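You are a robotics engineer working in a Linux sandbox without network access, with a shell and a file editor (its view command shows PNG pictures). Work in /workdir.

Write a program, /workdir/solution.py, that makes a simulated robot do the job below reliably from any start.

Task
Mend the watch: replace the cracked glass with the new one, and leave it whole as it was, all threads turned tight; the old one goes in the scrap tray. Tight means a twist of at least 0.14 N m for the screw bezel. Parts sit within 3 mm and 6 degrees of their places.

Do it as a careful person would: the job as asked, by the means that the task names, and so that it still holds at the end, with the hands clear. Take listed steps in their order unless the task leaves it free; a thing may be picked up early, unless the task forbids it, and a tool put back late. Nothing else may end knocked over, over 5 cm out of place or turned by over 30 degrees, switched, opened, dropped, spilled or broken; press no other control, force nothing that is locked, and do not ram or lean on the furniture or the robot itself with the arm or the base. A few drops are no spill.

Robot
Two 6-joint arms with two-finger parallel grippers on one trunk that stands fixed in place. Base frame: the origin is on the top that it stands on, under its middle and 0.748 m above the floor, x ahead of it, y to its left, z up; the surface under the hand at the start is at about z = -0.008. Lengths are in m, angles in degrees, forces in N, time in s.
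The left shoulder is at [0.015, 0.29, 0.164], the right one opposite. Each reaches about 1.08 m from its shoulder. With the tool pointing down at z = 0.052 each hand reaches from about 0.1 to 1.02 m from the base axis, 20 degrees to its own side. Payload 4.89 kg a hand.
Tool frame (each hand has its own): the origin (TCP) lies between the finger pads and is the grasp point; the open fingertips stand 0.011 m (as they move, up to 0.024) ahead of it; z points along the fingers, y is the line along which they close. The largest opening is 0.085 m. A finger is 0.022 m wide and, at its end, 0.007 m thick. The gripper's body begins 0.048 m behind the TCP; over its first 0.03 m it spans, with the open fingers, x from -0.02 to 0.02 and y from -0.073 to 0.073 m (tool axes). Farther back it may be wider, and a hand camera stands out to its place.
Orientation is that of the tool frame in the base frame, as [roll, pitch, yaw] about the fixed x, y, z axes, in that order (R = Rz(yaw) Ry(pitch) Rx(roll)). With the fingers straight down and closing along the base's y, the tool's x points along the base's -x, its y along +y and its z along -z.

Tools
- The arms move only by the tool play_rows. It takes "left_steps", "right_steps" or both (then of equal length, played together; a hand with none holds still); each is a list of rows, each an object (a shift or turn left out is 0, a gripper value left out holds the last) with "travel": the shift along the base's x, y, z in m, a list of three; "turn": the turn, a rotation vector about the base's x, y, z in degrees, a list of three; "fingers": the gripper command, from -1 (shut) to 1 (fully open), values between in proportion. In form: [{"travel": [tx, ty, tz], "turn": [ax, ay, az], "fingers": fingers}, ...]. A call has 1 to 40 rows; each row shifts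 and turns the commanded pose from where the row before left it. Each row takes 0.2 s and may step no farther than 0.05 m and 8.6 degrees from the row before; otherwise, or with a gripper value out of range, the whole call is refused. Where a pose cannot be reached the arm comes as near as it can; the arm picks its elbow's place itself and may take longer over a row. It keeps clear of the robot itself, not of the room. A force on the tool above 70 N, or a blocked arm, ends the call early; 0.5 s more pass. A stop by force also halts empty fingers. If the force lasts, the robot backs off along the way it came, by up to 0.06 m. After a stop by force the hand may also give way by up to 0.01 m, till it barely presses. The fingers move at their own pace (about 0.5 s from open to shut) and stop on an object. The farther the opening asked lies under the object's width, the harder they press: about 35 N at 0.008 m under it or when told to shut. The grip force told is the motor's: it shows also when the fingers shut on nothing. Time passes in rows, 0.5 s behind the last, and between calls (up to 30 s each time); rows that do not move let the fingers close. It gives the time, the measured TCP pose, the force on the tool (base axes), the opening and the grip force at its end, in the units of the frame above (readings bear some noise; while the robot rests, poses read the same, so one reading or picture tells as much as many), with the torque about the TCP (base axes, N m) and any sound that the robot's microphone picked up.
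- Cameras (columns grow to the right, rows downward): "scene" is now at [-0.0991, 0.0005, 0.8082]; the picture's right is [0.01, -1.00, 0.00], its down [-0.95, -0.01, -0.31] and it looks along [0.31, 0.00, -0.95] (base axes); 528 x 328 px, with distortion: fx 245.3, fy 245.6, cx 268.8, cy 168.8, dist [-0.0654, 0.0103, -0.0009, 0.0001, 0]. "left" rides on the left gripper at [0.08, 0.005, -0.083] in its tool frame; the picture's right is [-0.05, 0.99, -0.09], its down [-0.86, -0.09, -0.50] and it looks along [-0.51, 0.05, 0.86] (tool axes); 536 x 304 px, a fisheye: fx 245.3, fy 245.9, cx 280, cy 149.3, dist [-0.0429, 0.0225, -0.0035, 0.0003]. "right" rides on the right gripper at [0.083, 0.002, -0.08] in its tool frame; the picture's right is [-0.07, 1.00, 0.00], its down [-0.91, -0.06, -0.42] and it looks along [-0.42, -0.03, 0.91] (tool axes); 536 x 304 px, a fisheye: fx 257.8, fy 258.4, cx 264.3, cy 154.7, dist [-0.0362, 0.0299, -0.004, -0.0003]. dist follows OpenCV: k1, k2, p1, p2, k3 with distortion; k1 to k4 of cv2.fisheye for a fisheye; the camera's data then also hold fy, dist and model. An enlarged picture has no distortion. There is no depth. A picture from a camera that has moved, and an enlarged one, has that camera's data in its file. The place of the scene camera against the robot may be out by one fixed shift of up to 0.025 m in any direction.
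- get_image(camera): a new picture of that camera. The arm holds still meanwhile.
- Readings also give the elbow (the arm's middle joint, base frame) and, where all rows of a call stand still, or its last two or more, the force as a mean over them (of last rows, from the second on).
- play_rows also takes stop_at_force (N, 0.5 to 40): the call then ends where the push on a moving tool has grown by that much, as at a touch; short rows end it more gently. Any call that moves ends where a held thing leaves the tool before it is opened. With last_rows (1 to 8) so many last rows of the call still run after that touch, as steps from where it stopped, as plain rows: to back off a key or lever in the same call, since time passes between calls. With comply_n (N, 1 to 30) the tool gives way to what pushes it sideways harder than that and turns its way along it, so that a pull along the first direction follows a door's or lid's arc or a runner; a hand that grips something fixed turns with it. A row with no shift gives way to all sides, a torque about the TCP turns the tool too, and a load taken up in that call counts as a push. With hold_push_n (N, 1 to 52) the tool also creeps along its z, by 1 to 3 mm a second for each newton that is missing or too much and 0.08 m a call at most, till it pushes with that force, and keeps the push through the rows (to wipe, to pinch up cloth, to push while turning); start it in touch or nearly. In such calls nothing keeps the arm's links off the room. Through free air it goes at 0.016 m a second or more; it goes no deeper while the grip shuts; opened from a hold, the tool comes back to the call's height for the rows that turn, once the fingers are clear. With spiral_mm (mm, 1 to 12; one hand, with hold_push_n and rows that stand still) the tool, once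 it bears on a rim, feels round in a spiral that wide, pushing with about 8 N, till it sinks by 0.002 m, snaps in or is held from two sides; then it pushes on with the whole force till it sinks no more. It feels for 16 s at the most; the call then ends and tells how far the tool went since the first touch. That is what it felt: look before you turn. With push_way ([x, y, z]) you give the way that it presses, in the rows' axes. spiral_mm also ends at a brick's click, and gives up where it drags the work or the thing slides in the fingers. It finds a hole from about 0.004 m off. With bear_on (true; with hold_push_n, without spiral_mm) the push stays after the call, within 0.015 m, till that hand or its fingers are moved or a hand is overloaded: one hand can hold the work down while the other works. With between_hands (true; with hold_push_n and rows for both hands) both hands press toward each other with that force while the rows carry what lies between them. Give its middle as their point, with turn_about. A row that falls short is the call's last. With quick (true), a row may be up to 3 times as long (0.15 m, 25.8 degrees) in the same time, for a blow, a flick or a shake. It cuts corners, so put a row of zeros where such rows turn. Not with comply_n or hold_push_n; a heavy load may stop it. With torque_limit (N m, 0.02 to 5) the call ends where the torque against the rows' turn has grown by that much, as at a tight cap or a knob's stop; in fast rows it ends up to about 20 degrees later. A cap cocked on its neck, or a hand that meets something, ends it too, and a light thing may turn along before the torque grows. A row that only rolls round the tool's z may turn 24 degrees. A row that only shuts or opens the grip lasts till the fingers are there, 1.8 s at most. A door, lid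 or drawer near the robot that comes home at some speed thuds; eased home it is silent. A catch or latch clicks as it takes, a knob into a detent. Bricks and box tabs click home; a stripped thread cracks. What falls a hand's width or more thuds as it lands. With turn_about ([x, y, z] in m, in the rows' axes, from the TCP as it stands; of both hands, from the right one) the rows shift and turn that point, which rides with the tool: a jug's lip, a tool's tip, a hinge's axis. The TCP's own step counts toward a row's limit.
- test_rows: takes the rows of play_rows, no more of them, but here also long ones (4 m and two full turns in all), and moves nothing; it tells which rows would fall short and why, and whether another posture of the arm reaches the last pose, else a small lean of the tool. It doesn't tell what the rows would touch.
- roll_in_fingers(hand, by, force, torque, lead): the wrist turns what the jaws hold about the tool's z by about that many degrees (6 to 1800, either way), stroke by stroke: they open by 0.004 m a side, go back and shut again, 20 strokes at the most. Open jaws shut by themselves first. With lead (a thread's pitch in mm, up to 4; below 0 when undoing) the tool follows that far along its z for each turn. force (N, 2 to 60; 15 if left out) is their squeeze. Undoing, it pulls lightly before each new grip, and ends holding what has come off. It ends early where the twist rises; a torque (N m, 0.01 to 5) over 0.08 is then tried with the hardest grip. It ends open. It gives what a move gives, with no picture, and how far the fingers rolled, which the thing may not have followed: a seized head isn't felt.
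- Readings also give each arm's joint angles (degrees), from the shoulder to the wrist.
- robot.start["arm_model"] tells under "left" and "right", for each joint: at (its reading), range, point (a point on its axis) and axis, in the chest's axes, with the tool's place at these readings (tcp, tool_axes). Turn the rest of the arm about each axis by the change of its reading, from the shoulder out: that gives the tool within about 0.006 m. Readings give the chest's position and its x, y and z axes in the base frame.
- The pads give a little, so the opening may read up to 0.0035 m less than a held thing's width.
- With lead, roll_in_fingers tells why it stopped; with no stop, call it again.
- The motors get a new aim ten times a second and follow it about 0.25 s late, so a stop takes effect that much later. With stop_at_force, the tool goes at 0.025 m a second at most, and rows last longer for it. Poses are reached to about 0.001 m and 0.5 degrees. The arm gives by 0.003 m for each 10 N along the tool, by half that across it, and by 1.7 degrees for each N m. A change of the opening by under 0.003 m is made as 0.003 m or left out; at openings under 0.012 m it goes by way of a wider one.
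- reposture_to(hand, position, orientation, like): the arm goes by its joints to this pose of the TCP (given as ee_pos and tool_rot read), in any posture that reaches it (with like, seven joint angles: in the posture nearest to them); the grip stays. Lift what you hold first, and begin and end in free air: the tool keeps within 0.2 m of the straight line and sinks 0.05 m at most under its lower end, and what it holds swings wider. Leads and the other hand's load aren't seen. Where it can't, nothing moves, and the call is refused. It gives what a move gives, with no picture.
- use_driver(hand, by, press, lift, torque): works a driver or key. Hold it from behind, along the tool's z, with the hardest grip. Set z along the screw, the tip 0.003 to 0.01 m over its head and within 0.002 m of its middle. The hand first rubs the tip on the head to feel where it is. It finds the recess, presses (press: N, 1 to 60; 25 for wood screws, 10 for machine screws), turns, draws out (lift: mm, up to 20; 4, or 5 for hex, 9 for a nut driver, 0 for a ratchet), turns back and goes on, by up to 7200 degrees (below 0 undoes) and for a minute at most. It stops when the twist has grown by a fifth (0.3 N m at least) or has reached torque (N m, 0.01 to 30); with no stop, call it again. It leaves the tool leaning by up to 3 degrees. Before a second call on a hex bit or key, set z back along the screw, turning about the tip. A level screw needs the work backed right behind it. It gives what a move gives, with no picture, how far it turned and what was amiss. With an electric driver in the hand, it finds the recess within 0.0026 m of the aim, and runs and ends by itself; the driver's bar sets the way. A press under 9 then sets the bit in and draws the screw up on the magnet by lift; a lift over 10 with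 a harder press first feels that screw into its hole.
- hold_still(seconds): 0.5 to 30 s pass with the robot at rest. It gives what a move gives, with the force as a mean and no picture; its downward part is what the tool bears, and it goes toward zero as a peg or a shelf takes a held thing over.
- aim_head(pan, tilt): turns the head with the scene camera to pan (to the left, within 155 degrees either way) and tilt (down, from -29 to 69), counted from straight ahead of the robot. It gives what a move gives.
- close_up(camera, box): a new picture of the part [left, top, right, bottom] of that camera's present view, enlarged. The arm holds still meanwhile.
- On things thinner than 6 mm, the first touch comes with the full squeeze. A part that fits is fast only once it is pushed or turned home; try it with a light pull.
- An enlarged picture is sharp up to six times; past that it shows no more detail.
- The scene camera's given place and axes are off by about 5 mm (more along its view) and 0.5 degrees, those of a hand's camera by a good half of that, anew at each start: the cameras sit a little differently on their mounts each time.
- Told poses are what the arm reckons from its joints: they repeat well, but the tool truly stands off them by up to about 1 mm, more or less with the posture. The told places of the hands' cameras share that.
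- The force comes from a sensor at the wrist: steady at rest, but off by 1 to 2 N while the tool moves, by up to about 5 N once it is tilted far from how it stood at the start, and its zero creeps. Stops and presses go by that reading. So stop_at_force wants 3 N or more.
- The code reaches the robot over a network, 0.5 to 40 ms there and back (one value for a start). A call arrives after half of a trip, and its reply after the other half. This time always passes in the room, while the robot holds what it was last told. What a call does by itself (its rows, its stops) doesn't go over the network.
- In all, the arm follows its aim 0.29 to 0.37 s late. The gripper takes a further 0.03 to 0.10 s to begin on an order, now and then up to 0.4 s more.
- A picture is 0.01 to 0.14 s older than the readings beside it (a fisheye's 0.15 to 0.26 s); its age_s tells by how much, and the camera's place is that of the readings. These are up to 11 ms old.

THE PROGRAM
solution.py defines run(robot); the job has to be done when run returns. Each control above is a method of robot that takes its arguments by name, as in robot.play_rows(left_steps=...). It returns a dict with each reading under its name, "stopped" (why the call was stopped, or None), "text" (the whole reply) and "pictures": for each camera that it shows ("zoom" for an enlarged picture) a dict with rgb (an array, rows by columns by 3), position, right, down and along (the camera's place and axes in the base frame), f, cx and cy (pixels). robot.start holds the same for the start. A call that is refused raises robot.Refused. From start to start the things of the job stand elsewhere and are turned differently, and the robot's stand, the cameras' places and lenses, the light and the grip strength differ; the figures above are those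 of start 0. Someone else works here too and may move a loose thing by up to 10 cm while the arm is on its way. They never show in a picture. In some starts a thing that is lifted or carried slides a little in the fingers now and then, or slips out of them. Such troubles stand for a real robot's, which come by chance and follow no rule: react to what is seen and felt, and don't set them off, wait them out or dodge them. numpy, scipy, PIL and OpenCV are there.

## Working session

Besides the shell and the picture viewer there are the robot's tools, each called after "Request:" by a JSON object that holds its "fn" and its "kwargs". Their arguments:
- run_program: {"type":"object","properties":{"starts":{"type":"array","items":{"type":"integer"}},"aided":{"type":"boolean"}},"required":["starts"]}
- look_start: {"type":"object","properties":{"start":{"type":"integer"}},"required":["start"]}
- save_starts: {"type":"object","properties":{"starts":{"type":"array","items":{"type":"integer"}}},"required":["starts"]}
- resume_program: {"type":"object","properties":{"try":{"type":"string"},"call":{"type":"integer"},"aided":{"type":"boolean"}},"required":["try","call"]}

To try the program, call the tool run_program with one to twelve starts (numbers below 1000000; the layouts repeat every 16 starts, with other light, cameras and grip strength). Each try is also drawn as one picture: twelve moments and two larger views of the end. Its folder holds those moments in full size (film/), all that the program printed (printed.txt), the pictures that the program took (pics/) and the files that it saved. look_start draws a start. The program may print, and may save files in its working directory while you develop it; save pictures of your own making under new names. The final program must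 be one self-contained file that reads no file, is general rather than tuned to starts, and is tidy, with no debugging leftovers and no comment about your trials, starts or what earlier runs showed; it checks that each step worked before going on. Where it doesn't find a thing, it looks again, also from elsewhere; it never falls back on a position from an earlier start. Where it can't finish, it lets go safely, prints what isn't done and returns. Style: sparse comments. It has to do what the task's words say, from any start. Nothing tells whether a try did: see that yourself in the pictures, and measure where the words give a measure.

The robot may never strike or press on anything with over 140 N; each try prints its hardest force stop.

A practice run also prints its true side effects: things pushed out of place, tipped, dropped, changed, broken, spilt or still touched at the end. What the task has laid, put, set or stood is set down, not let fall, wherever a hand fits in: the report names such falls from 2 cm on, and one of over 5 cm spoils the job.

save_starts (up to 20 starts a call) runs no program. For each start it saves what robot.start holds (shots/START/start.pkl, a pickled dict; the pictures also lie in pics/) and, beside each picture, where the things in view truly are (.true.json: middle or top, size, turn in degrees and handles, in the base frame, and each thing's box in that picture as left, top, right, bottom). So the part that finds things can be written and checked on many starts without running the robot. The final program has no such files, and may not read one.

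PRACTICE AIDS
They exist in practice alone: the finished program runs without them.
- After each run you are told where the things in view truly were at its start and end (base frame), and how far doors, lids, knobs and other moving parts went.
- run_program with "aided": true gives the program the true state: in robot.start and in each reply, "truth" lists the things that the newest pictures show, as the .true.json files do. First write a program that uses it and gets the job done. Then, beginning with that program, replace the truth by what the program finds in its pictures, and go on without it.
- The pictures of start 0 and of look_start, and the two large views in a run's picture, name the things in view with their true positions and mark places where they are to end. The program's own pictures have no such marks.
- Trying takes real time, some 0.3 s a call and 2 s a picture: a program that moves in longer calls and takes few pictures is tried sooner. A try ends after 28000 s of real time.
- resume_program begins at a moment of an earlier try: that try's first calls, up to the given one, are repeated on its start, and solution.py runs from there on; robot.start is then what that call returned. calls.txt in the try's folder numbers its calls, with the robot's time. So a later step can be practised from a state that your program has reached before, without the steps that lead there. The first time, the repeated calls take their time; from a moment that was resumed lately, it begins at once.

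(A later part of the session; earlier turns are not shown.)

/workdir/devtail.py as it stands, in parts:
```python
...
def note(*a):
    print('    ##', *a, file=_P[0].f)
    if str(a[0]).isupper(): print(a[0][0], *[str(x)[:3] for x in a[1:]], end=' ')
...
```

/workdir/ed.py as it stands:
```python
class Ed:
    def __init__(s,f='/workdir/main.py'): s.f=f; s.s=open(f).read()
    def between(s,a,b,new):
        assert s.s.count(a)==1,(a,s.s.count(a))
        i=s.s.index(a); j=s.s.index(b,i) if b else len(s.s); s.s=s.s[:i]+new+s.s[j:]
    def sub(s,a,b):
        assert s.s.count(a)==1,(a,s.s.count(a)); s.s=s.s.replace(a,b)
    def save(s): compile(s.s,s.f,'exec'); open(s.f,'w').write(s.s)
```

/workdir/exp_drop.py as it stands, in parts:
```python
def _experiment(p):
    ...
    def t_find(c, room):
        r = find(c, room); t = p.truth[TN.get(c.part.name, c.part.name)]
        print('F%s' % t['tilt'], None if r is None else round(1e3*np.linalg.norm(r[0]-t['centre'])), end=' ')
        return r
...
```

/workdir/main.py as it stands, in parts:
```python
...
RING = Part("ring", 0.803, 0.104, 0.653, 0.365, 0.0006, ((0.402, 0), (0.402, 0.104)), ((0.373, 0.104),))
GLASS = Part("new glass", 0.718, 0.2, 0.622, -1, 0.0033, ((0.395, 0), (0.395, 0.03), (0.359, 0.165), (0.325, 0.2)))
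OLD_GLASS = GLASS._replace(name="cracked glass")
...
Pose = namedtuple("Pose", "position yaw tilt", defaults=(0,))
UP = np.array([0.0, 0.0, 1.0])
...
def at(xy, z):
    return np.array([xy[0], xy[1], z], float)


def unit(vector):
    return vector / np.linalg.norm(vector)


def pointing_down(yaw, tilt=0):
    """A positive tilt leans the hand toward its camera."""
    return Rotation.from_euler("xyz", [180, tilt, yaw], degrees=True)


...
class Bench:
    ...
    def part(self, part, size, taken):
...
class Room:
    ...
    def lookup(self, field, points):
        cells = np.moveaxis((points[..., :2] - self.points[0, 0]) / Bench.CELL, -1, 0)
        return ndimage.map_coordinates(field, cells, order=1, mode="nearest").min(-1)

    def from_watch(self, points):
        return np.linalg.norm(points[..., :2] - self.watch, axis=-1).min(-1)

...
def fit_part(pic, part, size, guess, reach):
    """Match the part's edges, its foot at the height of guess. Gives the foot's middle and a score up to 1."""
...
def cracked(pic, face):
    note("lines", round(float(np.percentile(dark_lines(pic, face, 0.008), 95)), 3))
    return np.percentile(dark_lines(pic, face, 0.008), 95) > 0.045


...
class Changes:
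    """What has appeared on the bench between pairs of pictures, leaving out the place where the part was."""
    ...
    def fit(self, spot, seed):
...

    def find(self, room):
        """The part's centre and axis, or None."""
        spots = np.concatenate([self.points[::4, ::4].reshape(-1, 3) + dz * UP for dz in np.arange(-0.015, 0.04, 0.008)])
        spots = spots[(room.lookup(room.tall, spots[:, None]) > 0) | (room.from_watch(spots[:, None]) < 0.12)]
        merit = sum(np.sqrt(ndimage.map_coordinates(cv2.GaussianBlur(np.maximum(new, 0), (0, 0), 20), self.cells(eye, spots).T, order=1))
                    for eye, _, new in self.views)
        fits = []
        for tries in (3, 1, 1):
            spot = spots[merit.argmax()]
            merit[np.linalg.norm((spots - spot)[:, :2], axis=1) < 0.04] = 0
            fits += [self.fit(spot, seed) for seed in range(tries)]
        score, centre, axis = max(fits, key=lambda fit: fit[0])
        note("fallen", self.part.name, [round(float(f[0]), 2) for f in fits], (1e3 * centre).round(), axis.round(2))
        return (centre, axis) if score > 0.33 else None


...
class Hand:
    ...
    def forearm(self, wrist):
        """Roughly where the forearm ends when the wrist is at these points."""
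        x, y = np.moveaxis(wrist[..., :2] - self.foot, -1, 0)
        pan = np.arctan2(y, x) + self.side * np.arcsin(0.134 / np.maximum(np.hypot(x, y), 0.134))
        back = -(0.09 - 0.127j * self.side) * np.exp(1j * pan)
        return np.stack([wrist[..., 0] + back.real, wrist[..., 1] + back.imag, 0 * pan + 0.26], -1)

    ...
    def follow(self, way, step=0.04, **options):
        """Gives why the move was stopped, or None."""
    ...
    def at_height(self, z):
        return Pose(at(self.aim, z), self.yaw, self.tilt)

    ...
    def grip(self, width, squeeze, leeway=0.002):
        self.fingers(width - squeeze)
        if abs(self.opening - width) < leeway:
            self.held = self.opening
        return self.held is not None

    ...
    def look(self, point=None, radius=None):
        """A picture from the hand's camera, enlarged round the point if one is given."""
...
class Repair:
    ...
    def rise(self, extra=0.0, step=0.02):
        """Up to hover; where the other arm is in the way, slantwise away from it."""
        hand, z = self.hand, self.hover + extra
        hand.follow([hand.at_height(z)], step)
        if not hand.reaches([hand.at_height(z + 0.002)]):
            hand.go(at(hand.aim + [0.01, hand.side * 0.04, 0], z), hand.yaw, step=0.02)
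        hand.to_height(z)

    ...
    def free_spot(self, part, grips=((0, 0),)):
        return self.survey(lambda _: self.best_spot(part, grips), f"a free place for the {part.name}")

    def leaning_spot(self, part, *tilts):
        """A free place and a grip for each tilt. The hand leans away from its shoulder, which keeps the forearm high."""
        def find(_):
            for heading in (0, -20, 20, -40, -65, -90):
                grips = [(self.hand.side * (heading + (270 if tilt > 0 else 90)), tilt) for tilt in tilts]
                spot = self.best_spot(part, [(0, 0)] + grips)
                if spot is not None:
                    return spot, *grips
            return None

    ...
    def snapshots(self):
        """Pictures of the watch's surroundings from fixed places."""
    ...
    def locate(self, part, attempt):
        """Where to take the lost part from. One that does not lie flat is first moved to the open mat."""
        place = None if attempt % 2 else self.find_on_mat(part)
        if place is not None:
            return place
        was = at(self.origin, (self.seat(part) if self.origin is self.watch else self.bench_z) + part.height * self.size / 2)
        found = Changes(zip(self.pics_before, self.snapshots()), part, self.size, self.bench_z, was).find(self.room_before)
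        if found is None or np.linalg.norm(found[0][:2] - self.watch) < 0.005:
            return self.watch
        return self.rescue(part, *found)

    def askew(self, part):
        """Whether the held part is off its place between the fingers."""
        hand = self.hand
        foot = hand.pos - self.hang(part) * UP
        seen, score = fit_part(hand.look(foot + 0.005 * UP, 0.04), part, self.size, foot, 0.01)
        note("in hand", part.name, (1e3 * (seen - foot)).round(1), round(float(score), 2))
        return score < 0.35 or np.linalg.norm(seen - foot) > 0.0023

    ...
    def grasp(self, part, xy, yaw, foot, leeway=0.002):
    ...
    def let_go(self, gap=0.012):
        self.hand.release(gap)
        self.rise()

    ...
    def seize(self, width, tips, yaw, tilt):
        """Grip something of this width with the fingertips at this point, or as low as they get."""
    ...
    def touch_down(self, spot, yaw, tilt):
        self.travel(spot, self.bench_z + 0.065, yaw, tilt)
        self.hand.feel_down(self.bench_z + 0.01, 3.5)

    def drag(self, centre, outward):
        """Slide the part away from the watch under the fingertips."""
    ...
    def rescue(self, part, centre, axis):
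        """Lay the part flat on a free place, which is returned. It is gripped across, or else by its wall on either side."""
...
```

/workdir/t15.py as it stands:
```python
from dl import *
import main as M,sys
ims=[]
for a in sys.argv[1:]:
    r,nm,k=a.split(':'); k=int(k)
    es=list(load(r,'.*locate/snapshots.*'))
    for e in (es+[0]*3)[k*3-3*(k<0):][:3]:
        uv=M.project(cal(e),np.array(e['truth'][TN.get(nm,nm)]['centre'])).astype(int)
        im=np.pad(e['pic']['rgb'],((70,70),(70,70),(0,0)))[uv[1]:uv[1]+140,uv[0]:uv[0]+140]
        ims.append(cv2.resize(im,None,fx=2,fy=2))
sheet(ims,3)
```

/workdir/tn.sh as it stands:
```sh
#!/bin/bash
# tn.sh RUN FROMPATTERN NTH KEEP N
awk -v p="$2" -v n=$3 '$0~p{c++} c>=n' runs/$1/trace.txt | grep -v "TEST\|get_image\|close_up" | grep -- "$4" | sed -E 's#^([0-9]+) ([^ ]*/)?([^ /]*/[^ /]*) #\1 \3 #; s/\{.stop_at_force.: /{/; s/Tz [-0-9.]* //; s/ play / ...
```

```bash
cd /workdir; cat > e1.py <<'E'
from ed import Ed
e=Ed()
e.between('    def drag(self','    def turn_over','''    def rescue(self, part, centre, axis):
        """Lay the part flat on a free place, which is returned. It is gripped across, or else by its wall on either side."""
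        side = (0, 1, -1)[self.rescues % 3] if part.hole > 0 else 0
        self.rescues += 1
        note("R", side)
        spot, *grips = self.leaning_spot(part, -30, 30) if axis[2] < 0.4 else [self.free_spot(part, [(0, -15), (0, 15)])]
        width, facing = part.width * self.size, axis
        if side:
            width, facing = width / 2 - part.hole * self.size + 0.003, unit(at(axis, 0) + 0.1 * self.outward(centre))
        tips = centre + side * (part.width / 2 + part.hole) * self.size / 2 * np.cross(facing, UP) - 0.005 * at(axis, 1)

        def cost(yaw, tilt):
            slope = abs(pointing_down(yaw).apply([0, 1, 0]) @ facing)
            gaps = self.room.for_pads(tips, width + 0.016, yaw), self.room.for_arm(tips, yaw, tilt)
            return 0.04 * slope ** 1.5 - np.minimum(gaps, 0.007) @ [0.3, 1] + 2e-4 * abs(tilt)

        yaw, tilt = self.choose_grip(tips, cost, (0, -12, 12, -22, 22))
        if yaw is None:
            raise Slipped
        self.seize(width, tips, yaw, tilt)
        (ahead, _, down), (_, aside, _) = pointing_down(yaw).inv().apply([axis, tips - centre])
        tilt -= np.degrees(np.arctan2(ahead, -down))
        yaw, tilt = grips[int(tilt > 0)] if grips else (0, np.clip(tilt, -15, 15))
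        self.touch_down(spot + pointing_down(yaw).apply([0, aside, 0])[:2], yaw, tilt)
        self.let_go()
        return spot

''')
e.between('    def for_hand(self','def fit_enamel','''    @staticmethod
    def placed(xy, yaw, tilt, points):
        """Where these points of the tool are when it works at bench level."""
        return (np.asarray(xy)[..., :2] @ np.eye(2, 3) + 0.025 * UP)[..., None, :] + pointing_down(yaw, tilt).apply(points)

    def for_pads(self, xy, opening, yaw):
        pads = [(x, side * (opening / 2 + y), 0) for x in (-0.011, 0, 0.011) for y in (0.004, 0.013) for side in (-1, 1)]
        return self.lookup(self.low, self.placed(xy, yaw, 0, pads))

    def for_arm(self, xy, yaw, tilt):
        """The least gap round hand and wrist. Tall things are taken to slope back, as the leaflet does."""
        knuckles, camera, body, wrist = (self.placed(xy, yaw, tilt, points) for points in (
            [(0, 0.055, -0.04), (0, -0.055, -0.04)], [(0.07, 0, -0.1)], [(0, 0, -0.12)], [(0, 0, -0.242)]))
        gaps = []
        for balls, radius in ((knuckles, 0.02), (camera, 0.025), (body, 0.05), (wrist, 0.06), (self.hand.forearm(wrist), 0.06)):
            height = balls[..., 0, 2]
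            gaps.append(self.lookup(self.tall, balls) + 0.27 * height - radius)
            gaps.append(np.hypot(np.maximum(self.from_watch(balls) - 0.03, 0), np.maximum(height - 0.05, 0)) - radius)
        return np.minimum.reduce(gaps)

    def for_hand(self, xy, opening, yaw, tilt=0):
        return np.minimum(self.for_pads(xy, opening, yaw), self.for_arm(xy, yaw, tilt))


''')
e.between('    def choose_yaw(self','    def roomy_yaw','''    def choose_grip(self, xy, cost, tilts):
        """The cheapest yaw and tilt in reach, shunning yaws at which a grip has missed here."""
        def total(grip):
            yaw = grip[0]
            missed = sum(np.linalg.norm(where[:2] - xy[:2]) < 0.012 and abs((yaw - how + 90) % 180 - 90) < 20 for where, how in self.misses)
            return cost(*grip) + 0.015 * missed + 2e-5 * abs(yaw - self.hand.yaw * bool(self.hand.held))

        grips = sorted(((self.hand.side * yaw, tilt) for yaw in range(-30, 286, 15) for tilt in tilts), key=total)
        return next((grip for grip in grips if self.route(xy, self.bench_z + 0.018, *grip)), (None, None))

    def choose_yaw(self, xy, cost):
        return self.choose_grip(xy, lambda yaw, _: cost(yaw), [0])[0]

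''')
e.sub('''        self.rise(0.02, 0.004)
        self.misses.pop()
''','''        if hand.follow([hand.at_height(self.hover + 0.02)], 0.003, stop_at_force=6):  # snagged: draw it off sideways
            way = [Pose(hand.aim - 0.006 * UP + far * self.outward(tips), yaw, tilt) for far in (0, 0.04)]
            if hand.follow(way, 0.002, stop_at_force=8):
                raise Slipped
        self.misses.pop()
''')
e.sub('''    def route(self''','''    def outward(self, point):
        return unit(at(point[:2] - self.watch, 0))

    def route(self''')
e.sub('''        if part == OLD_GLASS and score > 0.4:
            if cracked(pic, foot + part.height * self.size * UP):
                return self.grasp(part, foot, yaw, self.bench_z, leeway=0.006)
            self.places[GLASS] = foot[:2]
            return False
        if part != RING and reverse > max(score - 0.03, 0.42):
''','''        overturned = reverse > max(score - 0.03, 0.42)
        if part == OLD_GLASS and overturned:
            return self.grasp(part, top, yaw, self.bench_z, leeway=0.006)
        if part == OLD_GLASS and score > 0.4 and not cracked(pic, foot + part.height * self.size * UP):
            self.places[GLASS] = foot[:2]
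            return False
        if part != RING and overturned:
''')
e.sub('''                face = hand.pos - 0.018 * UP
                self.let_go(0.007)
                return cracked(hand.look(face, 0.05), face)
''','''                foot = at(hand.pos, self.bench_z + 0.004)
                self.let_go(0.007)
                pic = hand.look(foot, 0.05)
                note("in tray", round(float(fit_part(pic, GLASS, self.size, foot, 0.012)[1]), 2))
                return fit_part(pic, GLASS, self.size, foot, 0.012)[1] > 0.4 or cracked(pic, foot + GLASS.height * self.size * UP)
''')
e.sub('range(14)','range(20)')
e.save()
E
python e1.py; cat main.py devtail.py exp_drop.py > solution.py; python -c "import solution"
```

```text
(no output)
```

Request:
{"fn": "run_program", "kwargs": {"starts": [4,8,6,9,3,14], "aided": true}}

```text
start 4: the program ran to its end; ended at 1527 s after 1188 calls; force stops 0; side effects: none; picture: runs/049_start4/film.png
truly, at the start (base frame, m): new glass middle [0.21, 0.168, -0.001], turned -158.0 degrees; sealing ring middle [0.191, 0.055, 0.035], turned -95.0 degrees; watch lid middle [0.191, 0.055, 0.038], turned -95.0 degrees; cracked glass middle [0.191, 0.055, 0.037], turned -95.0 degrees; scrap tray top [0.167, -0.139, -0.003], turned 146.0 degrees; leaflet middle [0.452, -0.083, 0.136], turned -81.0 degrees
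truly, at the end (base frame, m): new glass middle [0.191, 0.055, 0.037], turned -158.0 degrees; sealing ring middle [0.191, 0.055, 0.035], turned 73.0 degrees; screw bezel middle [0.191, 0.055, 0.036], turned -126.0 degrees; watch lid middle [0.191, 0.055, 0.038], turned 163.0 degrees; cracked glass middle [0.17, -0.137, 0.003], turned -85.0 degrees; scrap tray top [0.167, -0.139, -0.003], turned 146.0 degrees; scrap tray middle [0.167, -0.139, 0.002], turned 146.0 degrees; leaflet middle [0.452, -0.083, 0.136], turned -81.0 degrees; lens rest middle [0.297, -1.005, 0.002], turned -95.0 degrees; white frame middle [0.19, -0.995, 0.013], turned -95.0 degrees
| lid 40 S lid F40 3 R 0 | lid 44 S lid flip F0 5 R 0 | bez 32 S bez F46 3 R 0 | bez 35 S bez F43 5 R 0 S bez | rin 43 S rin | rin 44 S rin F16 6 R 0 S rin | cra 54 S cra | cra 49 S cra F0 2 R 0 The watch is mended.

start 8: the program ran to its end; ended at 2294 s after 2727 calls; force stops 0; side effects: none; picture: runs/049_start8/film.png
truly, at the start (base frame, m): new glass middle [0.137, 0.003, -0.001], turned 32.0 degrees; watch lid middle [0.136, 0.148, 0.038], turned -84.0 degrees; cracked glass middle [0.136, 0.148, 0.037], turned -84.0 degrees; scrap tray top [0.178, -0.148, -0.002], turned -93.0 degrees; leaflet middle [0.416, 0.049, 0.116], turned -69.0 degrees
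truly, at the end (base frame, m): new glass middle [0.136, 0.148, 0.037], turned 33.0 degrees; sealing ring middle [0.136, 0.148, 0.035], turned -59.0 degrees; screw bezel middle [0.136, 0.148, 0.036], turned -23.0 degrees; watch lid middle [0.136, 0.148, 0.038], turned -163.0 degrees; cracked glass middle [0.18, -0.146, 0.004], turned -24.0 degrees; scrap tray top [0.178, -0.148, -0.002], turned -93.0 degrees; leaflet middle [0.417, 0.049, 0.116], turned -69.0 degrees; scrap tray middle [0.178, -0.148, 0.003], turned -93.0 degrees; white frame middle [0.35, -0.879, 0.015], turned -84.0 degrees; frame rest middle [0.348, -0.879, 0.001], turned -84.0 degrees; lens rest middle [0.458, -0.867, 0.003], turned -84.0 degrees
| lid 24 S lid R 0 S lid F32 4 R 1 | lid 21 S lid R 0 S lid F31 4 R 1 | bez 37 S bez F58 1 R 0 | bez 33 S bez F42 2 R 0 S bez F41 2 R 1 S bez F41 2 R -1 S bez F41 2 R 0 S bez F43 3 R 1 S bez F43 3 R -1 S bez F43 2 R 0 S bez F43 2 R 1 S bez F43 2 R -1 S bez F40 1 R 0 | rin 29 S rin F34 2 R 0 S rin F34 5 R 1 S rin F34 3 R -1 S rin F34 5 R 0 S rin F33 5 R 1 S rin F17 4 R -1 S rin R 0 S rin F15 3 R 1 S rin F34 4 R -1 S rin F14 5 R 0 S rin | rin 34 S rin F179 3 R 0 | cra 26 S cra R 0 | cra 48 S cra F180 4 R 0 The watch is mended.

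start 6: the program ran to its end; ended at 1582 s after 1256 calls; force stops 0; side effects: none; picture: runs/049_start6/film.png
truly, at the start (base frame, m): new glass middle [0.165, 0.071, 0.006], turned -9.0 degrees; sealing ring middle [0.094, 0.115, 0.04], turned -97.0 degrees; watch lid middle [0.094, 0.115, 0.042], turned -97.0 degrees; cracked glass middle [0.094, 0.115, 0.041], turned -97.0 degrees; scrap tray top [0.115, -0.11, 0.004], turned 30.0 degrees; leaflet middle [0.38, 0.096, 0.136], turned -108.0 degrees
truly, at the end (base frame, m): new glass middle [0.17, 0.074, 0.006], turned -8.0 degrees; sealing ring middle [0.094, 0.115, 0.04], turned -101.0 degrees; screw bezel middle [0.052, 0.109, 0.022], turned 67.0 degrees; watch lid middle [0.206, 0.176, 0.007], turned 86.0 degrees; cracked glass middle [0.095, 0.115, 0.041], turned -101.0 degrees; scrap tray top [0.115, -0.11, 0.004], turned 30.0 degrees; scrap tray middle [0.115, -0.11, 0.009], turned 30.0 degrees; leaflet middle [0.38, 0.096, 0.136], turned -108.0 degrees; lens rest middle [0.179, -0.946, 0.009], turned -97.0 degrees
| lid 31 S lid flip F0 2 R 0 | lid 35 S lid flip S lid F173 3 R 0 flip | bez 38 S bez F49 None F49 None F49 None F49 None F49 None F49 None F49 None F49 None F49 None F49 None F49 None F49 None F49 None F49 None F49 None F49 None F49 None F49 None F49 None Stopped: cannot get the bezel to its place. Not done: unscrew the bezel, take off the ring, scrap the cracked glass, fit the new glass, fit the ring, screw the bezel tight, click the lid on.

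start 9: the program ran to its end; ended at 1387 s after 1139 calls; force stops 0; side effects: none; picture: runs/049_start9/film.png
truly, at the start (base frame, m): new glass middle [0.284, -0.009, -0.004], turned -99.0 degrees; sealing ring middle [0.196, 0.131, 0.031], turned -97.0 degrees; watch lid middle [0.196, 0.131, 0.034], turned -97.0 degrees; cracked glass middle [0.196, 0.131, 0.033], turned -97.0 degrees; scrap tray top [0.17, -0.138, -0.006], turned -92.0 degrees; leaflet middle [0.551, -0.034, 0.134], turned -90.0 degrees
truly, at the end (base frame, m): new glass middle [0.196, 0.131, 0.033], turned -100.0 degrees; sealing ring middle [0.196, 0.131, 0.031], turned -149.0 degrees; screw bezel middle [0.196, 0.131, 0.032], turned -97.0 degrees; watch lid middle [0.196, 0.131, 0.034], turned 147.0 degrees; cracked glass middle [0.172, -0.137, 0.0], turned 150.0 degrees; scrap tray top [0.17, -0.138, -0.006], turned -92.0 degrees; scrap tray middle [0.17, -0.138, -0.001], turned -92.0 degrees; leaflet middle [0.551, -0.034, 0.134], turned -90.0 degrees; lens rest middle [0.28, -0.931, 0.0], turned -97.0 degrees; white frame middle [0.173, -0.918, 0.011], turned -97.0 degrees; frame rest middle [0.171, -0.918, -0.002], turned -97.0 degrees
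| lid 23 S lid F45 6 R 0 | lid 28 S lid F21 2 R 0 | bez 31 S bez F46 1 R 0 | bez 37 S bez F41 2 R 0 | rin 33 S rin | rin 40 S rin F180 6 R 0 S rin | cra 54 S cra F34 2 R 0 S cra F34 1 R 0 S cra F34 1 R 0 | cra 42 S cra The watch is mended.

start 3: the program ran to its end; ended at 1530 s after 1281 calls; force stops 0; side effects: none; picture: runs/049_start3/film.png
truly, at the start (base frame, m): new glass middle [0.274, -0.037, -0.004], turned 148.0 degrees; watch lid middle [0.165, 0.156, 0.031], turned -88.0 degrees; cracked glass middle [0.165, 0.156, 0.03], turned -88.0 degrees; scrap tray top [0.191, -0.131, -0.006], turned -82.0 degrees; leaflet middle [0.524, 0.114, 0.133], turned -73.0 degrees
truly, at the end (base frame, m): new glass middle [0.165, 0.156, 0.03], turned 149.0 degrees; sealing ring middle [0.165, 0.156, 0.029], turned 122.0 degrees; screw bezel middle [0.165, 0.156, 0.029], turned 134.0 degrees; watch lid middle [0.165, 0.156, 0.031], turned -168.0 degrees; cracked glass middle [0.193, -0.129, -0.001], turned 17.0 degrees; scrap tray top [0.191, -0.131, -0.006], turned -82.0 degrees; scrap tray middle [0.191, -0.131, -0.001], turned -82.0 degrees; leaflet middle [0.524, 0.114, 0.133], turned -73.0 degrees; white frame middle [0.3, -0.885, 0.011], turned -88.0 degrees; lens rest middle [0.408, -0.881, 0.0], turned -88.0 degrees; frame rest middle [0.298, -0.885, -0.002], turned -88.0 degrees
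| lid 53 S lid F35 2 R 0 S lid F31 1 R 1 S lid F28 4 R -1 S lid F26 4 R 0 S lid F29 2 R 1 | lid 25 S lid F20 1 R 0 | bez 20 S bez F49 3 R 0 S bez F47 8 R 1 | bez 40 S bez F49 1 R 0 | rin 42 S rin | rin 54 S rin F0 5 R 0 S rin | cra 52 S cra | cra 55 S cra F180 4 R 0 The watch is mended.

start 14: the program ran to its end; ended at 1962 s after 1722 calls; force stops 0; side effects: none; picture: runs/049_start14/film.png
truly, at the start (base frame, m): new glass middle [0.267, 0.08, -0.003], turned 27.0 degrees; watch lid middle [0.178, 0.11, 0.036], turned -83.0 degrees; cracked glass middle [0.178, 0.11, 0.034], turned -83.0 degrees; scrap tray top [0.226, -0.166, -0.005], turned -95.0 degrees; leaflet middle [0.499, 0.137, 0.129], turned -64.0 degrees; scrap tray middle [0.226, -0.166, 0.0], turned -95.0 degrees
truly, at the end (base frame, m): 
| lid 30 S lid flip F0 5 R 0 | lid 28 S lid F19 3 R 0 | bez 43 S bez F47 1 R 0 S bez F46 2 R 1 S bez F46 3 R -1 S bez F45 2 R 0 S bez F0 1 R 1 | bez 36 S bez F40 1 R 0 S bez F40 1 R 1 S bez F39 1 R -1 | rin 36 S rin F33 2 R 0 S rin F33 2 R 1 | rin 22 S rin F26 1 R 0 | cra 37 S cra | cra 35 S cra F180 3 R 0 R 0 The watch is mended.
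```

```bash
cd /workdir; ./tn.sh 049_start6 "injected bezel" 1 "##\|> screw\|grasp" 22 130; python t15.py "049_start6:bezel:-1" 049_start8:bezel:8 049_start8:ring:18
```

```text
    ## injected bezel
    ## SLIPPED bezel
    ## fallen bezel [0.14, 0.14, 0.14, -0.01, 0.0] [ 54. 111.  22.] [-0.74 -0.12  0.66]
525 grasp/straddle  t757 l [249.8, 179.3, 270.3] [0.3, 0.3] F [1.1, -0.2, 0.0] op 65.2 0.1  
527 straddle/travel  t759 l [93.6, 115.6, 89.0] [0.2, 0.3] F [1.6, 0.3, -0.4] op 65.2 0.0  
528 straddle/travel  t760 l [93.9, 115.3, 76.1] [0.3, 0.3] F [1.3, 0.0, 0.1] op 65.2 0.1  
529 grasp/straddle {4.0} t764 l [94.1, 115.0, 58.4] [0.2, 0.3] F [1.2, 0.3, -0.1] op 65.2 0.0  
530 unscrew_bezel/grasp  t766 l [94.1, 115.0, 58.4] [0.2, 0.3] F [1.0, 0.0, 0.3] op 45.2 17.5  
531 unscrew_bezel/grasp  t768 l [94.1, 115.0, 58.3] [0.2, 0.3] F [1.0, 0.0, 0.0] op 65.7 0.1  
532 grasp/rise  t769 l [93.8, 115.2, 88.7] [0.2, 0.3] F [0.7, 0.0, -0.4] op 65.7 0.1  
534 grasp/rise  t770 l [93.9, 115.1, 88.7] [0.2, 0.3] F [0.6, 0.2, -0.5] op 65.7 0.0  
    ## fallen bezel [0.13, 0.13, 0.13, 0.0, -0.11] [ 54. 109.  22.] [-0.74 -0.15  0.66]
550 grasp/straddle  t792 l [249.7, 179.5, 269.8] [0.0, 0.1] F [1.1, -0.6, 0.2] op 65.7 0.0  
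552 straddle/travel  t795 l [93.8, 115.4, 89.1] [-0.1, 0.1] F [1.0, 0.7, 0.0] op 65.7 0.0  
553 straddle/travel  t796 l [94.1, 115.1, 76.1] [0.0, 0.1] F [1.1, 0.7, 0.1] op 65.7 0.1  
554 grasp/straddle {4.0} t800 l [94.0, 114.8, 57.9] [0.0, 0.1] F [1.0, -0.1, 0.2] op 65.7 0.0  
555 unscrew_bezel/grasp  t802 l [93.9, 114.8, 58.0] [0.0, 0.1] F [1.1, -0.2, 0.5] op 45.2 19.4  
556 unscrew_bezel/grasp  t803 l [93.9, 114.8, 58.0] [0.0, 0.1] F [1.1, -0.1, 0.3] op 65.7 0.0  
557 grasp/rise  t804 l [94.3, 115.5, 88.9] [0.0, 0.1] F [0.8, 0.5, -0.6] op 65.7 0.0  
559 grasp/rise  t805 l [94.3, 115.3, 89.1] [0.0, 0.1] F [1.1, 0.7, -0.8] op 65.7 0.0  
    ## fallen bezel [0.14, 0.14, 0.15, -0.02, 0.0] [ 54. 110.  22.] [-0.75 -0.12  0.66]
605 grasp/straddle  t846 l [249.8, 179.4, 270.0] [0.1, 0.1] F [0.9, 0.1, -0.3] op 65.7 0.1  
```

View /workdir/pics/a.png

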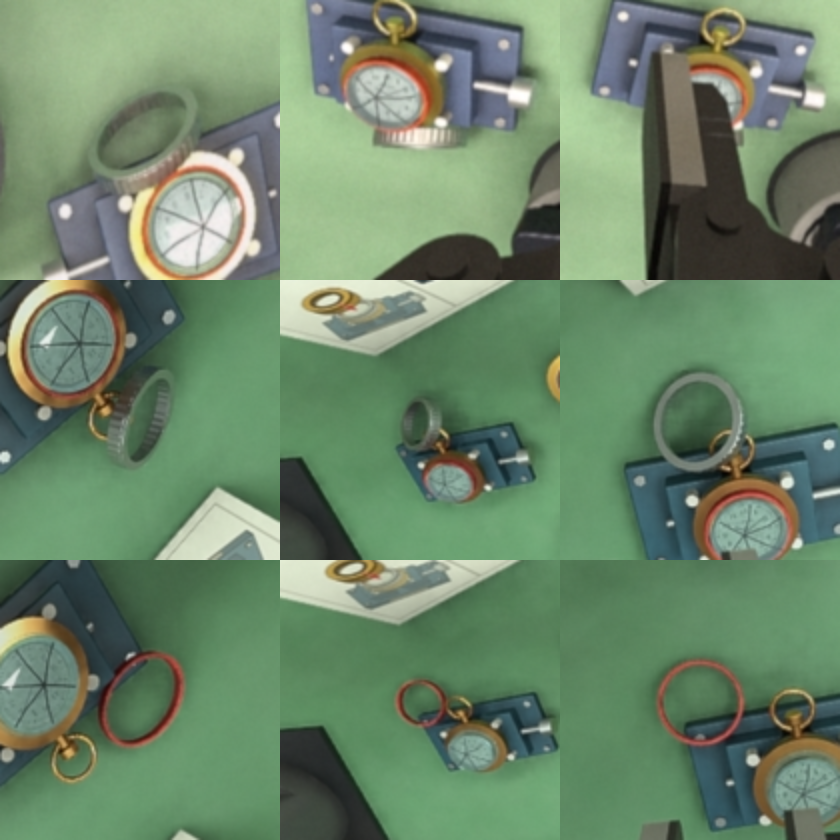

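```bash
cd /workdir; cat > e1.py <<'E'
from ed import Ed
e=Ed()
e.sub('''    def find(self, room):
        """The part's centre and axis, or None."""''','''    def find(self, room):
        """A score of about 1 for a full match, and the part's centre and axis."""''')
e.sub('''        score, centre, axis = max(fits, key=lambda fit: fit[0])
        note("fallen", self.part.name, [round(float(f[0]), 2) for f in fits], (1e3 * centre).round(), axis.round(2))
        return (centre, axis) if score > 0.33 else None
''','''        return max(fits, key=lambda fit: fit[0])
''')
e.between('        found = Changes(zip','    def askew','''        changes = Changes(zip(self.pics_before, self.snapshots()), part, self.size, self.bench_z, was)
        score, centre, axis = changes.find(self.room_before)
        note("fallen", part.name, round(float(score), 2), (1e3 * centre).round(), axis.round(2))
        if score < (0.05 if attempt % 3 == 2 else 0.33) or np.linalg.norm(centre[:2] - self.watch) < 0.005:
            return self.watch
        return self.rescue(part, centre, axis)

''')
e.save()
for f in ('exp_slip.py','exp_drop.py'):
    s=open(f).read().replace("None if r is None else round(1e3*np.linalg.norm(r[0]-t['centre']))","None if r[0]<0.33 else round(1e3*np.linalg.norm(r[1]-t['centre']))"); open(f,'w').write(s)
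E
python e1.py; cat >> devtail.py <<'E'
        if p.truth:
            for t in robot.get_image(camera=j.hand.name).get('truth') or []: p.truth[t['name']] = t
            c = lambda n: np.array(p.truth[n].get('centre', p.truth[n].get('top')))
            print('END', [(round(1e3 * np.linalg.norm(c(n)[:2] - j.watch)), round(1e3 * (c(n)[2] - j.top))) for n in ('new glass', 'sealing ring', 'screw bezel', 'watch lid') if n in p.truth], round(1e3 * np.linalg.norm((c('cracked glass') - c('scrap tray'))[:2])))
E
cat main.py devtail.py > solution.py; python -c "import solution"
```

```text
(no output)
```

Request:
{"fn": "run_program", "kwargs": {"starts": [208,209,210,211,212,213,214,215,216,217,218,219], "aided": true}}

```text
start 208: the program ran to its end; ended at 825 s after 568 calls; force stops 0; side effects: none; picture: runs/050_start208/film.png
truly, at the start (base frame, m): new glass middle [0.167, 0.01, -0.003], turned -59.0 degrees; watch lid middle [0.097, 0.059, 0.033], turned -84.0 degrees; cracked glass middle [0.097, 0.059, 0.032], turned -84.0 degrees; scrap tray top [0.119, -0.2, -0.005], turned -163.0 degrees; leaflet middle [0.437, -0.044, 0.126], turned -95.0 degrees
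truly, at the end (base frame, m): new glass middle [0.096, 0.059, 0.032], turned -59.0 degrees; sealing ring middle [0.097, 0.059, 0.031], turned -27.0 degrees; screw bezel middle [0.097, 0.059, 0.031], turned -71.0 degrees; watch lid middle [0.097, 0.059, 0.033], turned -83.0 degrees; cracked glass middle [0.118, -0.201, 0.001], turned 53.0 degrees; scrap tray top [0.119, -0.2, -0.005], turned -163.0 degrees; scrap tray middle [0.119, -0.2, 0.0], turned -163.0 degrees; leaflet middle [0.437, -0.044, 0.126], turned -95.0 degrees; white frame middle [0.3, -0.97, 0.012], turned -84.0 degrees; lens rest middle [0.408, -0.959, 0.002], turned -84.0 degrees; frame rest middle [0.298, -0.971, -0.001], turned -84.0 degrees
The watch is mended.
END [(1, -8), (0, -9), (0, -9), (0, -7)] 1

start 209: the program ran to its end; ended at 904 s after 669 calls; force stops 0; side effects: none; picture: runs/050_start209/film.png
truly, at the start (base frame, m): new glass middle [0.066, 0.176, 0.004], turned -165.0 degrees; watch lid middle [0.106, 0.076, 0.041], turned -89.0 degrees; cracked glass middle [0.106, 0.076, 0.039], turned -89.0 degrees; scrap tray top [0.12, -0.207, 0.002], turned -96.0 degrees; leaflet middle [0.365, -0.05, 0.129], turned -86.0 degrees
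truly, at the end (base frame, m): new glass middle [0.105, 0.076, 0.039], turned -137.0 degrees; sealing ring middle [0.105, 0.076, 0.038], turned -9.0 degrees; screw bezel middle [0.106, 0.076, 0.039], turned -55.0 degrees; watch lid middle [0.106, 0.076, 0.041], turned -91.0 degrees; cracked glass middle [0.123, -0.203, 0.008], turned -12.0 degrees; scrap tray top [0.12, -0.207, 0.002], turned -96.0 degrees; leaflet middle [0.365, -0.05, 0.129], turned -86.0 degrees; scrap tray middle [0.12, -0.207, 0.007], turned -96.0 degrees; lens rest middle [0.333, -0.964, 0.007], turned -89.0 degrees; white frame middle [0.225, -0.967, 0.02], turned -89.0 degrees; frame rest middle [0.223, -0.967, 0.006], turned -89.0 degrees
R 0 The watch is mended.
END [(0, -9), (0, -10), (1, -9), (1, -7)] 5

start 210: the program ran to its end; ended at 866 s after 623 calls; force stops 0; side effects: none; picture: runs/050_start210/film.png
truly, at the start (base frame, m): new glass middle [0.11, -0.012, 0.005], turned 168.0 degrees; sealing ring middle [0.164, 0.111, 0.038], turned -88.0 degrees; watch lid middle [0.164, 0.111, 0.04], turned -88.0 degrees; cracked glass middle [0.164, 0.111, 0.039], turned -88.0 degrees; scrap tray top [0.184, -0.187, 0.003], turned -105.0 degrees; leaflet middle [0.432, 0.18, 0.138], turned -105.0 degrees
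truly, at the end (base frame, m): new glass middle [0.164, 0.112, 0.039], turned 169.0 degrees; sealing ring middle [0.164, 0.111, 0.038], turned -11.0 degrees; screw bezel middle [0.164, 0.111, 0.038], turned -59.0 degrees; watch lid middle [0.164, 0.111, 0.04], turned -10.0 degrees; cracked glass middle [0.186, -0.183, 0.009], turned -13.0 degrees; scrap tray top [0.184, -0.187, 0.003], turned -105.0 degrees; leaflet middle [0.432, 0.18, 0.138], turned -105.0 degrees; scrap tray middle [0.184, -0.187, 0.009], turned -105.0 degrees; white frame middle [0.296, -0.929, 0.019], turned -88.0 degrees; lens rest middle [0.404, -0.926, 0.009], turned -88.0 degrees; frame rest middle [0.294, -0.93, 0.006], turned -88.0 degrees
S lid The watch is mended.
END [(1, -7), (0, -8), (0, -8), (0, -6)] 4

start 211: the program ran to its end; ended at 816 s after 541 calls; force stops 0; side effects: none; picture: runs/050_start211/film.png
truly, at the start (base frame, m): new glass middle [0.274, -0.037, -0.004], turned 148.0 degrees; sealing ring middle [0.165, 0.156, 0.029], turned -88.0 degrees; watch lid middle [0.165, 0.156, 0.031], turned -88.0 degrees; cracked glass middle [0.165, 0.156, 0.03], turned -88.0 degrees; scrap tray top [0.191, -0.131, -0.006], turned -82.0 degrees; leaflet middle [0.524, 0.114, 0.133], turned -73.0 degrees
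truly, at the end (base frame, m): new glass middle [0.165, 0.156, 0.03], turned 148.0 degrees; sealing ring middle [0.165, 0.155, 0.029], turned -34.0 degrees; screw bezel middle [0.165, 0.156, 0.029], turned -36.0 degrees; watch lid middle [0.165, 0.156, 0.031], turned -89.0 degrees; cracked glass middle [0.193, -0.128, -0.001], turned -49.0 degrees; scrap tray top [0.191, -0.131, -0.006], turned -82.0 degrees; scrap tray middle [0.191, -0.131, -0.001], turned -82.0 degrees; leaflet middle [0.524, 0.114, 0.133], turned -73.0 degrees; white frame middle [0.3, -0.885, 0.011], turned -88.0 degrees; lens rest middle [0.408, -0.881, 0.0], turned -88.0 degrees; frame rest middle [0.298, -0.885, -0.002], turned -88.0 degrees
The watch is mended.
END [(0, -8), (1, -9), (0, -9), (0, -7)] 4

start 212: the program ran to its end; ended at 782 s after 543 calls; force stops 0; side effects: none; picture: runs/050_start212/film.png
truly, at the start (base frame, m): new glass middle [0.21, 0.168, -0.001], turned -158.0 degrees; sealing ring middle [0.191, 0.055, 0.035], turned -95.0 degrees; watch lid middle [0.191, 0.055, 0.038], turned -95.0 degrees; cracked glass middle [0.191, 0.055, 0.037], turned -95.0 degrees; scrap tray top [0.167, -0.139, -0.003], turned 146.0 degrees; leaflet middle [0.452, -0.083, 0.136], turned -81.0 degrees
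truly, at the end (base frame, m): new glass middle [0.191, 0.055, 0.037], turned -157.0 degrees; sealing ring middle [0.191, 0.055, 0.035], turned -39.0 degrees; screw bezel middle [0.191, 0.055, 0.036], turned 91.0 degrees; watch lid middle [0.191, 0.055, 0.038], turned -96.0 degrees; cracked glass middle [0.169, -0.136, 0.003], turned -5.0 degrees; scrap tray top [0.167, -0.139, -0.003], turned 146.0 degrees; scrap tray middle [0.167, -0.139, 0.002], turned 146.0 degrees; leaflet middle [0.452, -0.083, 0.136], turned -81.0 degrees; lens rest middle [0.297, -1.005, 0.002], turned -95.0 degrees; white frame middle [0.19, -0.995, 0.013], turned -95.0 degrees
The watch is mended.
END [(1, -8), (1, -10), (1, -9), (1, -7)] 4

start 213: the program ran to its end; ended at 802 s after 532 calls; force stops 0; side effects: none; picture: runs/050_start213/film.png
truly, at the start (base frame, m): new glass middle [0.267, 0.049, -0.001], turned 111.0 degrees; watch lid middle [0.163, 0.142, 0.034], turned -84.0 degrees; cracked glass middle [0.163, 0.142, 0.033], turned -84.0 degrees; scrap tray top [0.216, -0.125, -0.002], turned -84.0 degrees; leaflet middle [0.437, 0.209, 0.135], turned -80.0 degrees
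truly, at the end (base frame, m): new glass middle [0.163, 0.142, 0.033], turned 110.0 degrees; sealing ring middle [0.163, 0.142, 0.032], turned -55.0 degrees; screw bezel middle [0.163, 0.142, 0.032], turned 10.0 degrees; watch lid middle [0.163, 0.142, 0.034], turned -84.0 degrees; cracked glass middle [0.217, -0.123, 0.003], turned -85.0 degrees; scrap tray top [0.216, -0.125, -0.002], turned -84.0 degrees; leaflet middle [0.437, 0.209, 0.135], turned -80.0 degrees; scrap tray middle [0.216, -0.125, 0.002], turned -84.0 degrees; white frame middle [0.363, -0.887, 0.015], turned -84.0 degrees; frame rest middle [0.361, -0.887, 0.002], turned -84.0 degrees; lens rest middle [0.471, -0.877, 0.004], turned -84.0 degrees
The watch is mended.
END [(1, -8), (1, -9), (1, -9), (1, -7)] 2

start 214: the program ran to its end; ended at 964 s after 669 calls; force stops 0; side effects: none; picture: runs/050_start214/film.png
truly, at the start (base frame, m): new glass middle [0.165, 0.071, 0.006], turned -9.0 degrees; watch lid middle [0.094, 0.115, 0.042], turned -97.0 degrees; cracked glass middle [0.094, 0.115, 0.041], turned -97.0 degrees; scrap tray top [0.115, -0.11, 0.004], turned 30.0 degrees; leaflet middle [0.38, 0.096, 0.136], turned -108.0 degrees
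truly, at the end (base frame, m): new glass middle [0.094, 0.115, 0.041], turned -9.0 degrees; sealing ring middle [0.094, 0.115, 0.04], turned 8.0 degrees; screw bezel middle [0.094, 0.115, 0.04], turned -38.0 degrees; watch lid middle [0.094, 0.115, 0.042], turned -97.0 degrees; cracked glass middle [0.118, -0.108, 0.01], turned -37.0 degrees; scrap tray top [0.115, -0.11, 0.004], turned 30.0 degrees; scrap tray middle [0.115, -0.11, 0.009], turned 30.0 degrees; leaflet middle [0.38, 0.096, 0.136], turned -108.0 degrees; lens rest middle [0.179, -0.946, 0.009], turned -97.0 degrees
The watch is mended.
END [(1, -8), (1, -9), (1, -9), (1, -7)] 4

start 215: the program ran to its end; ended at 861 s after 547 calls; force stops 0; side effects: none; picture: runs/050_start215/film.png
truly, at the start (base frame, m): new glass middle [0.193, -0.049, -0.004], turned 57.0 degrees; watch lid middle [0.191, 0.141, 0.034], turned -95.0 degrees; cracked glass middle [0.191, 0.141, 0.032], turned -95.0 degrees; scrap tray top [0.187, -0.146, -0.006], turned -89.0 degrees; leaflet middle [0.435, 0.088, 0.117], turned -85.0 degrees
truly, at the end (base frame, m): 
The watch is mended.
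END [(190, -44), (0, -6)] 287

start 216: the program ran to its end; ended at 1074 s after 803 calls; force stops 0; side effects: none; picture: runs/050_start216/film.png
truly, at the start (base frame, m): new glass middle [0.137, 0.003, -0.001], turned 32.0 degrees; watch lid middle [0.136, 0.148, 0.038], turned -84.0 degrees; cracked glass middle [0.136, 0.148, 0.037], turned -84.0 degrees; scrap tray top [0.178, -0.148, -0.002], turned -93.0 degrees; leaflet middle [0.416, 0.049, 0.116], turned -69.0 degrees
truly, at the end (base frame, m): new glass middle [0.135, 0.149, 0.037], turned 32.0 degrees; sealing ring middle [0.136, 0.148, 0.035], turned -83.0 degrees; screw bezel middle [0.136, 0.148, 0.036], turned -20.0 degrees; watch lid middle [0.136, 0.148, 0.038], turned 25.0 degrees; cracked glass middle [0.18, -0.145, 0.004], turned -83.0 degrees; scrap tray top [0.178, -0.148, -0.002], turned -93.0 degrees; leaflet middle [0.416, 0.049, 0.116], turned -69.0 degrees; scrap tray middle [0.178, -0.148, 0.003], turned -93.0 degrees; white frame middle [0.35, -0.879, 0.015], turned -84.0 degrees; frame rest middle [0.348, -0.879, 0.001], turned -84.0 degrees; lens rest middle [0.458, -0.867, 0.003], turned -84.0 degrees
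S lid R 0 S bez S lid The watch is mended.
END [(1, -8), (1, -10), (1, -9), (1, -7)] 4

start 217: the program ran to its end; ended at 1029 s after 655 calls; force stops 0; side effects: none; picture: runs/050_start217/film.png
truly, at the start (base frame, m): new glass middle [0.284, -0.009, -0.004], turned -99.0 degrees; sealing ring middle [0.196, 0.131, 0.031], turned -97.0 degrees; watch lid middle [0.196, 0.131, 0.034], turned -97.0 degrees; cracked glass middle [0.196, 0.131, 0.033], turned -97.0 degrees; scrap tray top [0.17, -0.138, -0.006], turned -92.0 degrees; leaflet middle [0.551, -0.034, 0.134], turned -90.0 degrees
truly, at the end (base frame, m): new glass middle [0.196, 0.131, 0.033], turned -101.0 degrees; sealing ring middle [0.196, 0.131, 0.031], turned -54.0 degrees; screw bezel middle [0.196, 0.131, 0.032], turned 102.0 degrees; watch lid middle [0.196, 0.131, 0.034], turned -98.0 degrees; cracked glass middle [0.172, -0.136, 0.0], turned -68.0 degrees; scrap tray top [0.17, -0.138, -0.006], turned -92.0 degrees; scrap tray middle [0.17, -0.138, -0.001], turned -92.0 degrees; leaflet middle [0.551, -0.034, 0.134], turned -90.0 degrees; lens rest middle [0.28, -0.931, 0.0], turned -97.0 degrees; white frame middle [0.173, -0.918, 0.011], turned -97.0 degrees; frame rest middle [0.171, -0.918, -0.002], turned -97.0 degrees
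S bez R 0 The watch is mended.
END [(0, -8), (0, -10), (0, -9), (0, -7)] 3

start 218: the program ran to its end; ended at 740 s after 484 calls; force stops 0; side effects: none; picture: runs/050_start218/film.png
truly, at the start (base frame, m): new glass middle [0.194, 0.026, 0.0], turned 10.0 degrees; watch lid middle [0.154, 0.125, 0.037], turned -92.0 degrees; cracked glass middle [0.154, 0.125, 0.036], turned -92.0 degrees; scrap tray top [0.12, -0.18, -0.001], turned -109.0 degrees; leaflet middle [0.481, 0.082, 0.135], turned -88.0 degrees
truly, at the end (base frame, m): new glass middle [0.154, 0.126, 0.036], turned 11.0 degrees; sealing ring middle [0.154, 0.125, 0.035], turned -78.0 degrees; screw bezel middle [0.154, 0.125, 0.035], turned 72.0 degrees; watch lid middle [0.154, 0.125, 0.037], turned -92.0 degrees; cracked glass middle [0.123, -0.176, 0.004], turned -92.0 degrees; scrap tray top [0.12, -0.18, -0.001], turned -109.0 degrees; leaflet middle [0.481, 0.082, 0.135], turned -88.0 degrees; scrap tray middle [0.12, -0.18, 0.004], turned -109.0 degrees; lens rest middle [0.324, -0.926, 0.004], turned -92.0 degrees; white frame middle [0.216, -0.922, 0.015], turned -92.0 degrees; frame rest middle [0.214, -0.922, 0.002], turned -92.0 degrees
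The watch is mended.
END [(1, -9), (1, -10), (1, -10), (1, -8)] 5

start 219: the program ran to its end; ended at 797 s after 500 calls; force stops 0; side effects: none; picture: runs/050_start219/film.png
truly, at the start (base frame, m): new glass middle [0.257, 0.044, 0.004], turned 126.0 degrees; sealing ring middle [0.204, -0.07, 0.036], turned 97.0 degrees; watch lid middle [0.204, -0.07, 0.038], turned 97.0 degrees; cracked glass middle [0.204, -0.07, 0.037], turned 97.0 degrees; scrap tray top [0.163, 0.232, 0.002], turned 91.0 degrees
truly, at the end (base frame, m): new glass middle [0.204, -0.071, 0.037], turned 126.0 degrees; sealing ring middle [0.204, -0.071, 0.036], turned 112.0 degrees; screw bezel middle [0.204, -0.07, 0.036], turned -143.0 degrees; watch lid middle [0.204, -0.07, 0.038], turned 97.0 degrees; cracked glass middle [0.165, 0.227, 0.008], turned 107.0 degrees; scrap tray top [0.163, 0.232, 0.002], turned 91.0 degrees; scrap tray middle [0.163, 0.232, 0.008], turned 91.0 degrees; leaflet middle [-0.171, -0.037, 0.129], turned 95.0 degrees
The watch is mended.
END [(0, -7), (0, -8), (1, -8), (1, -6)] 5
```

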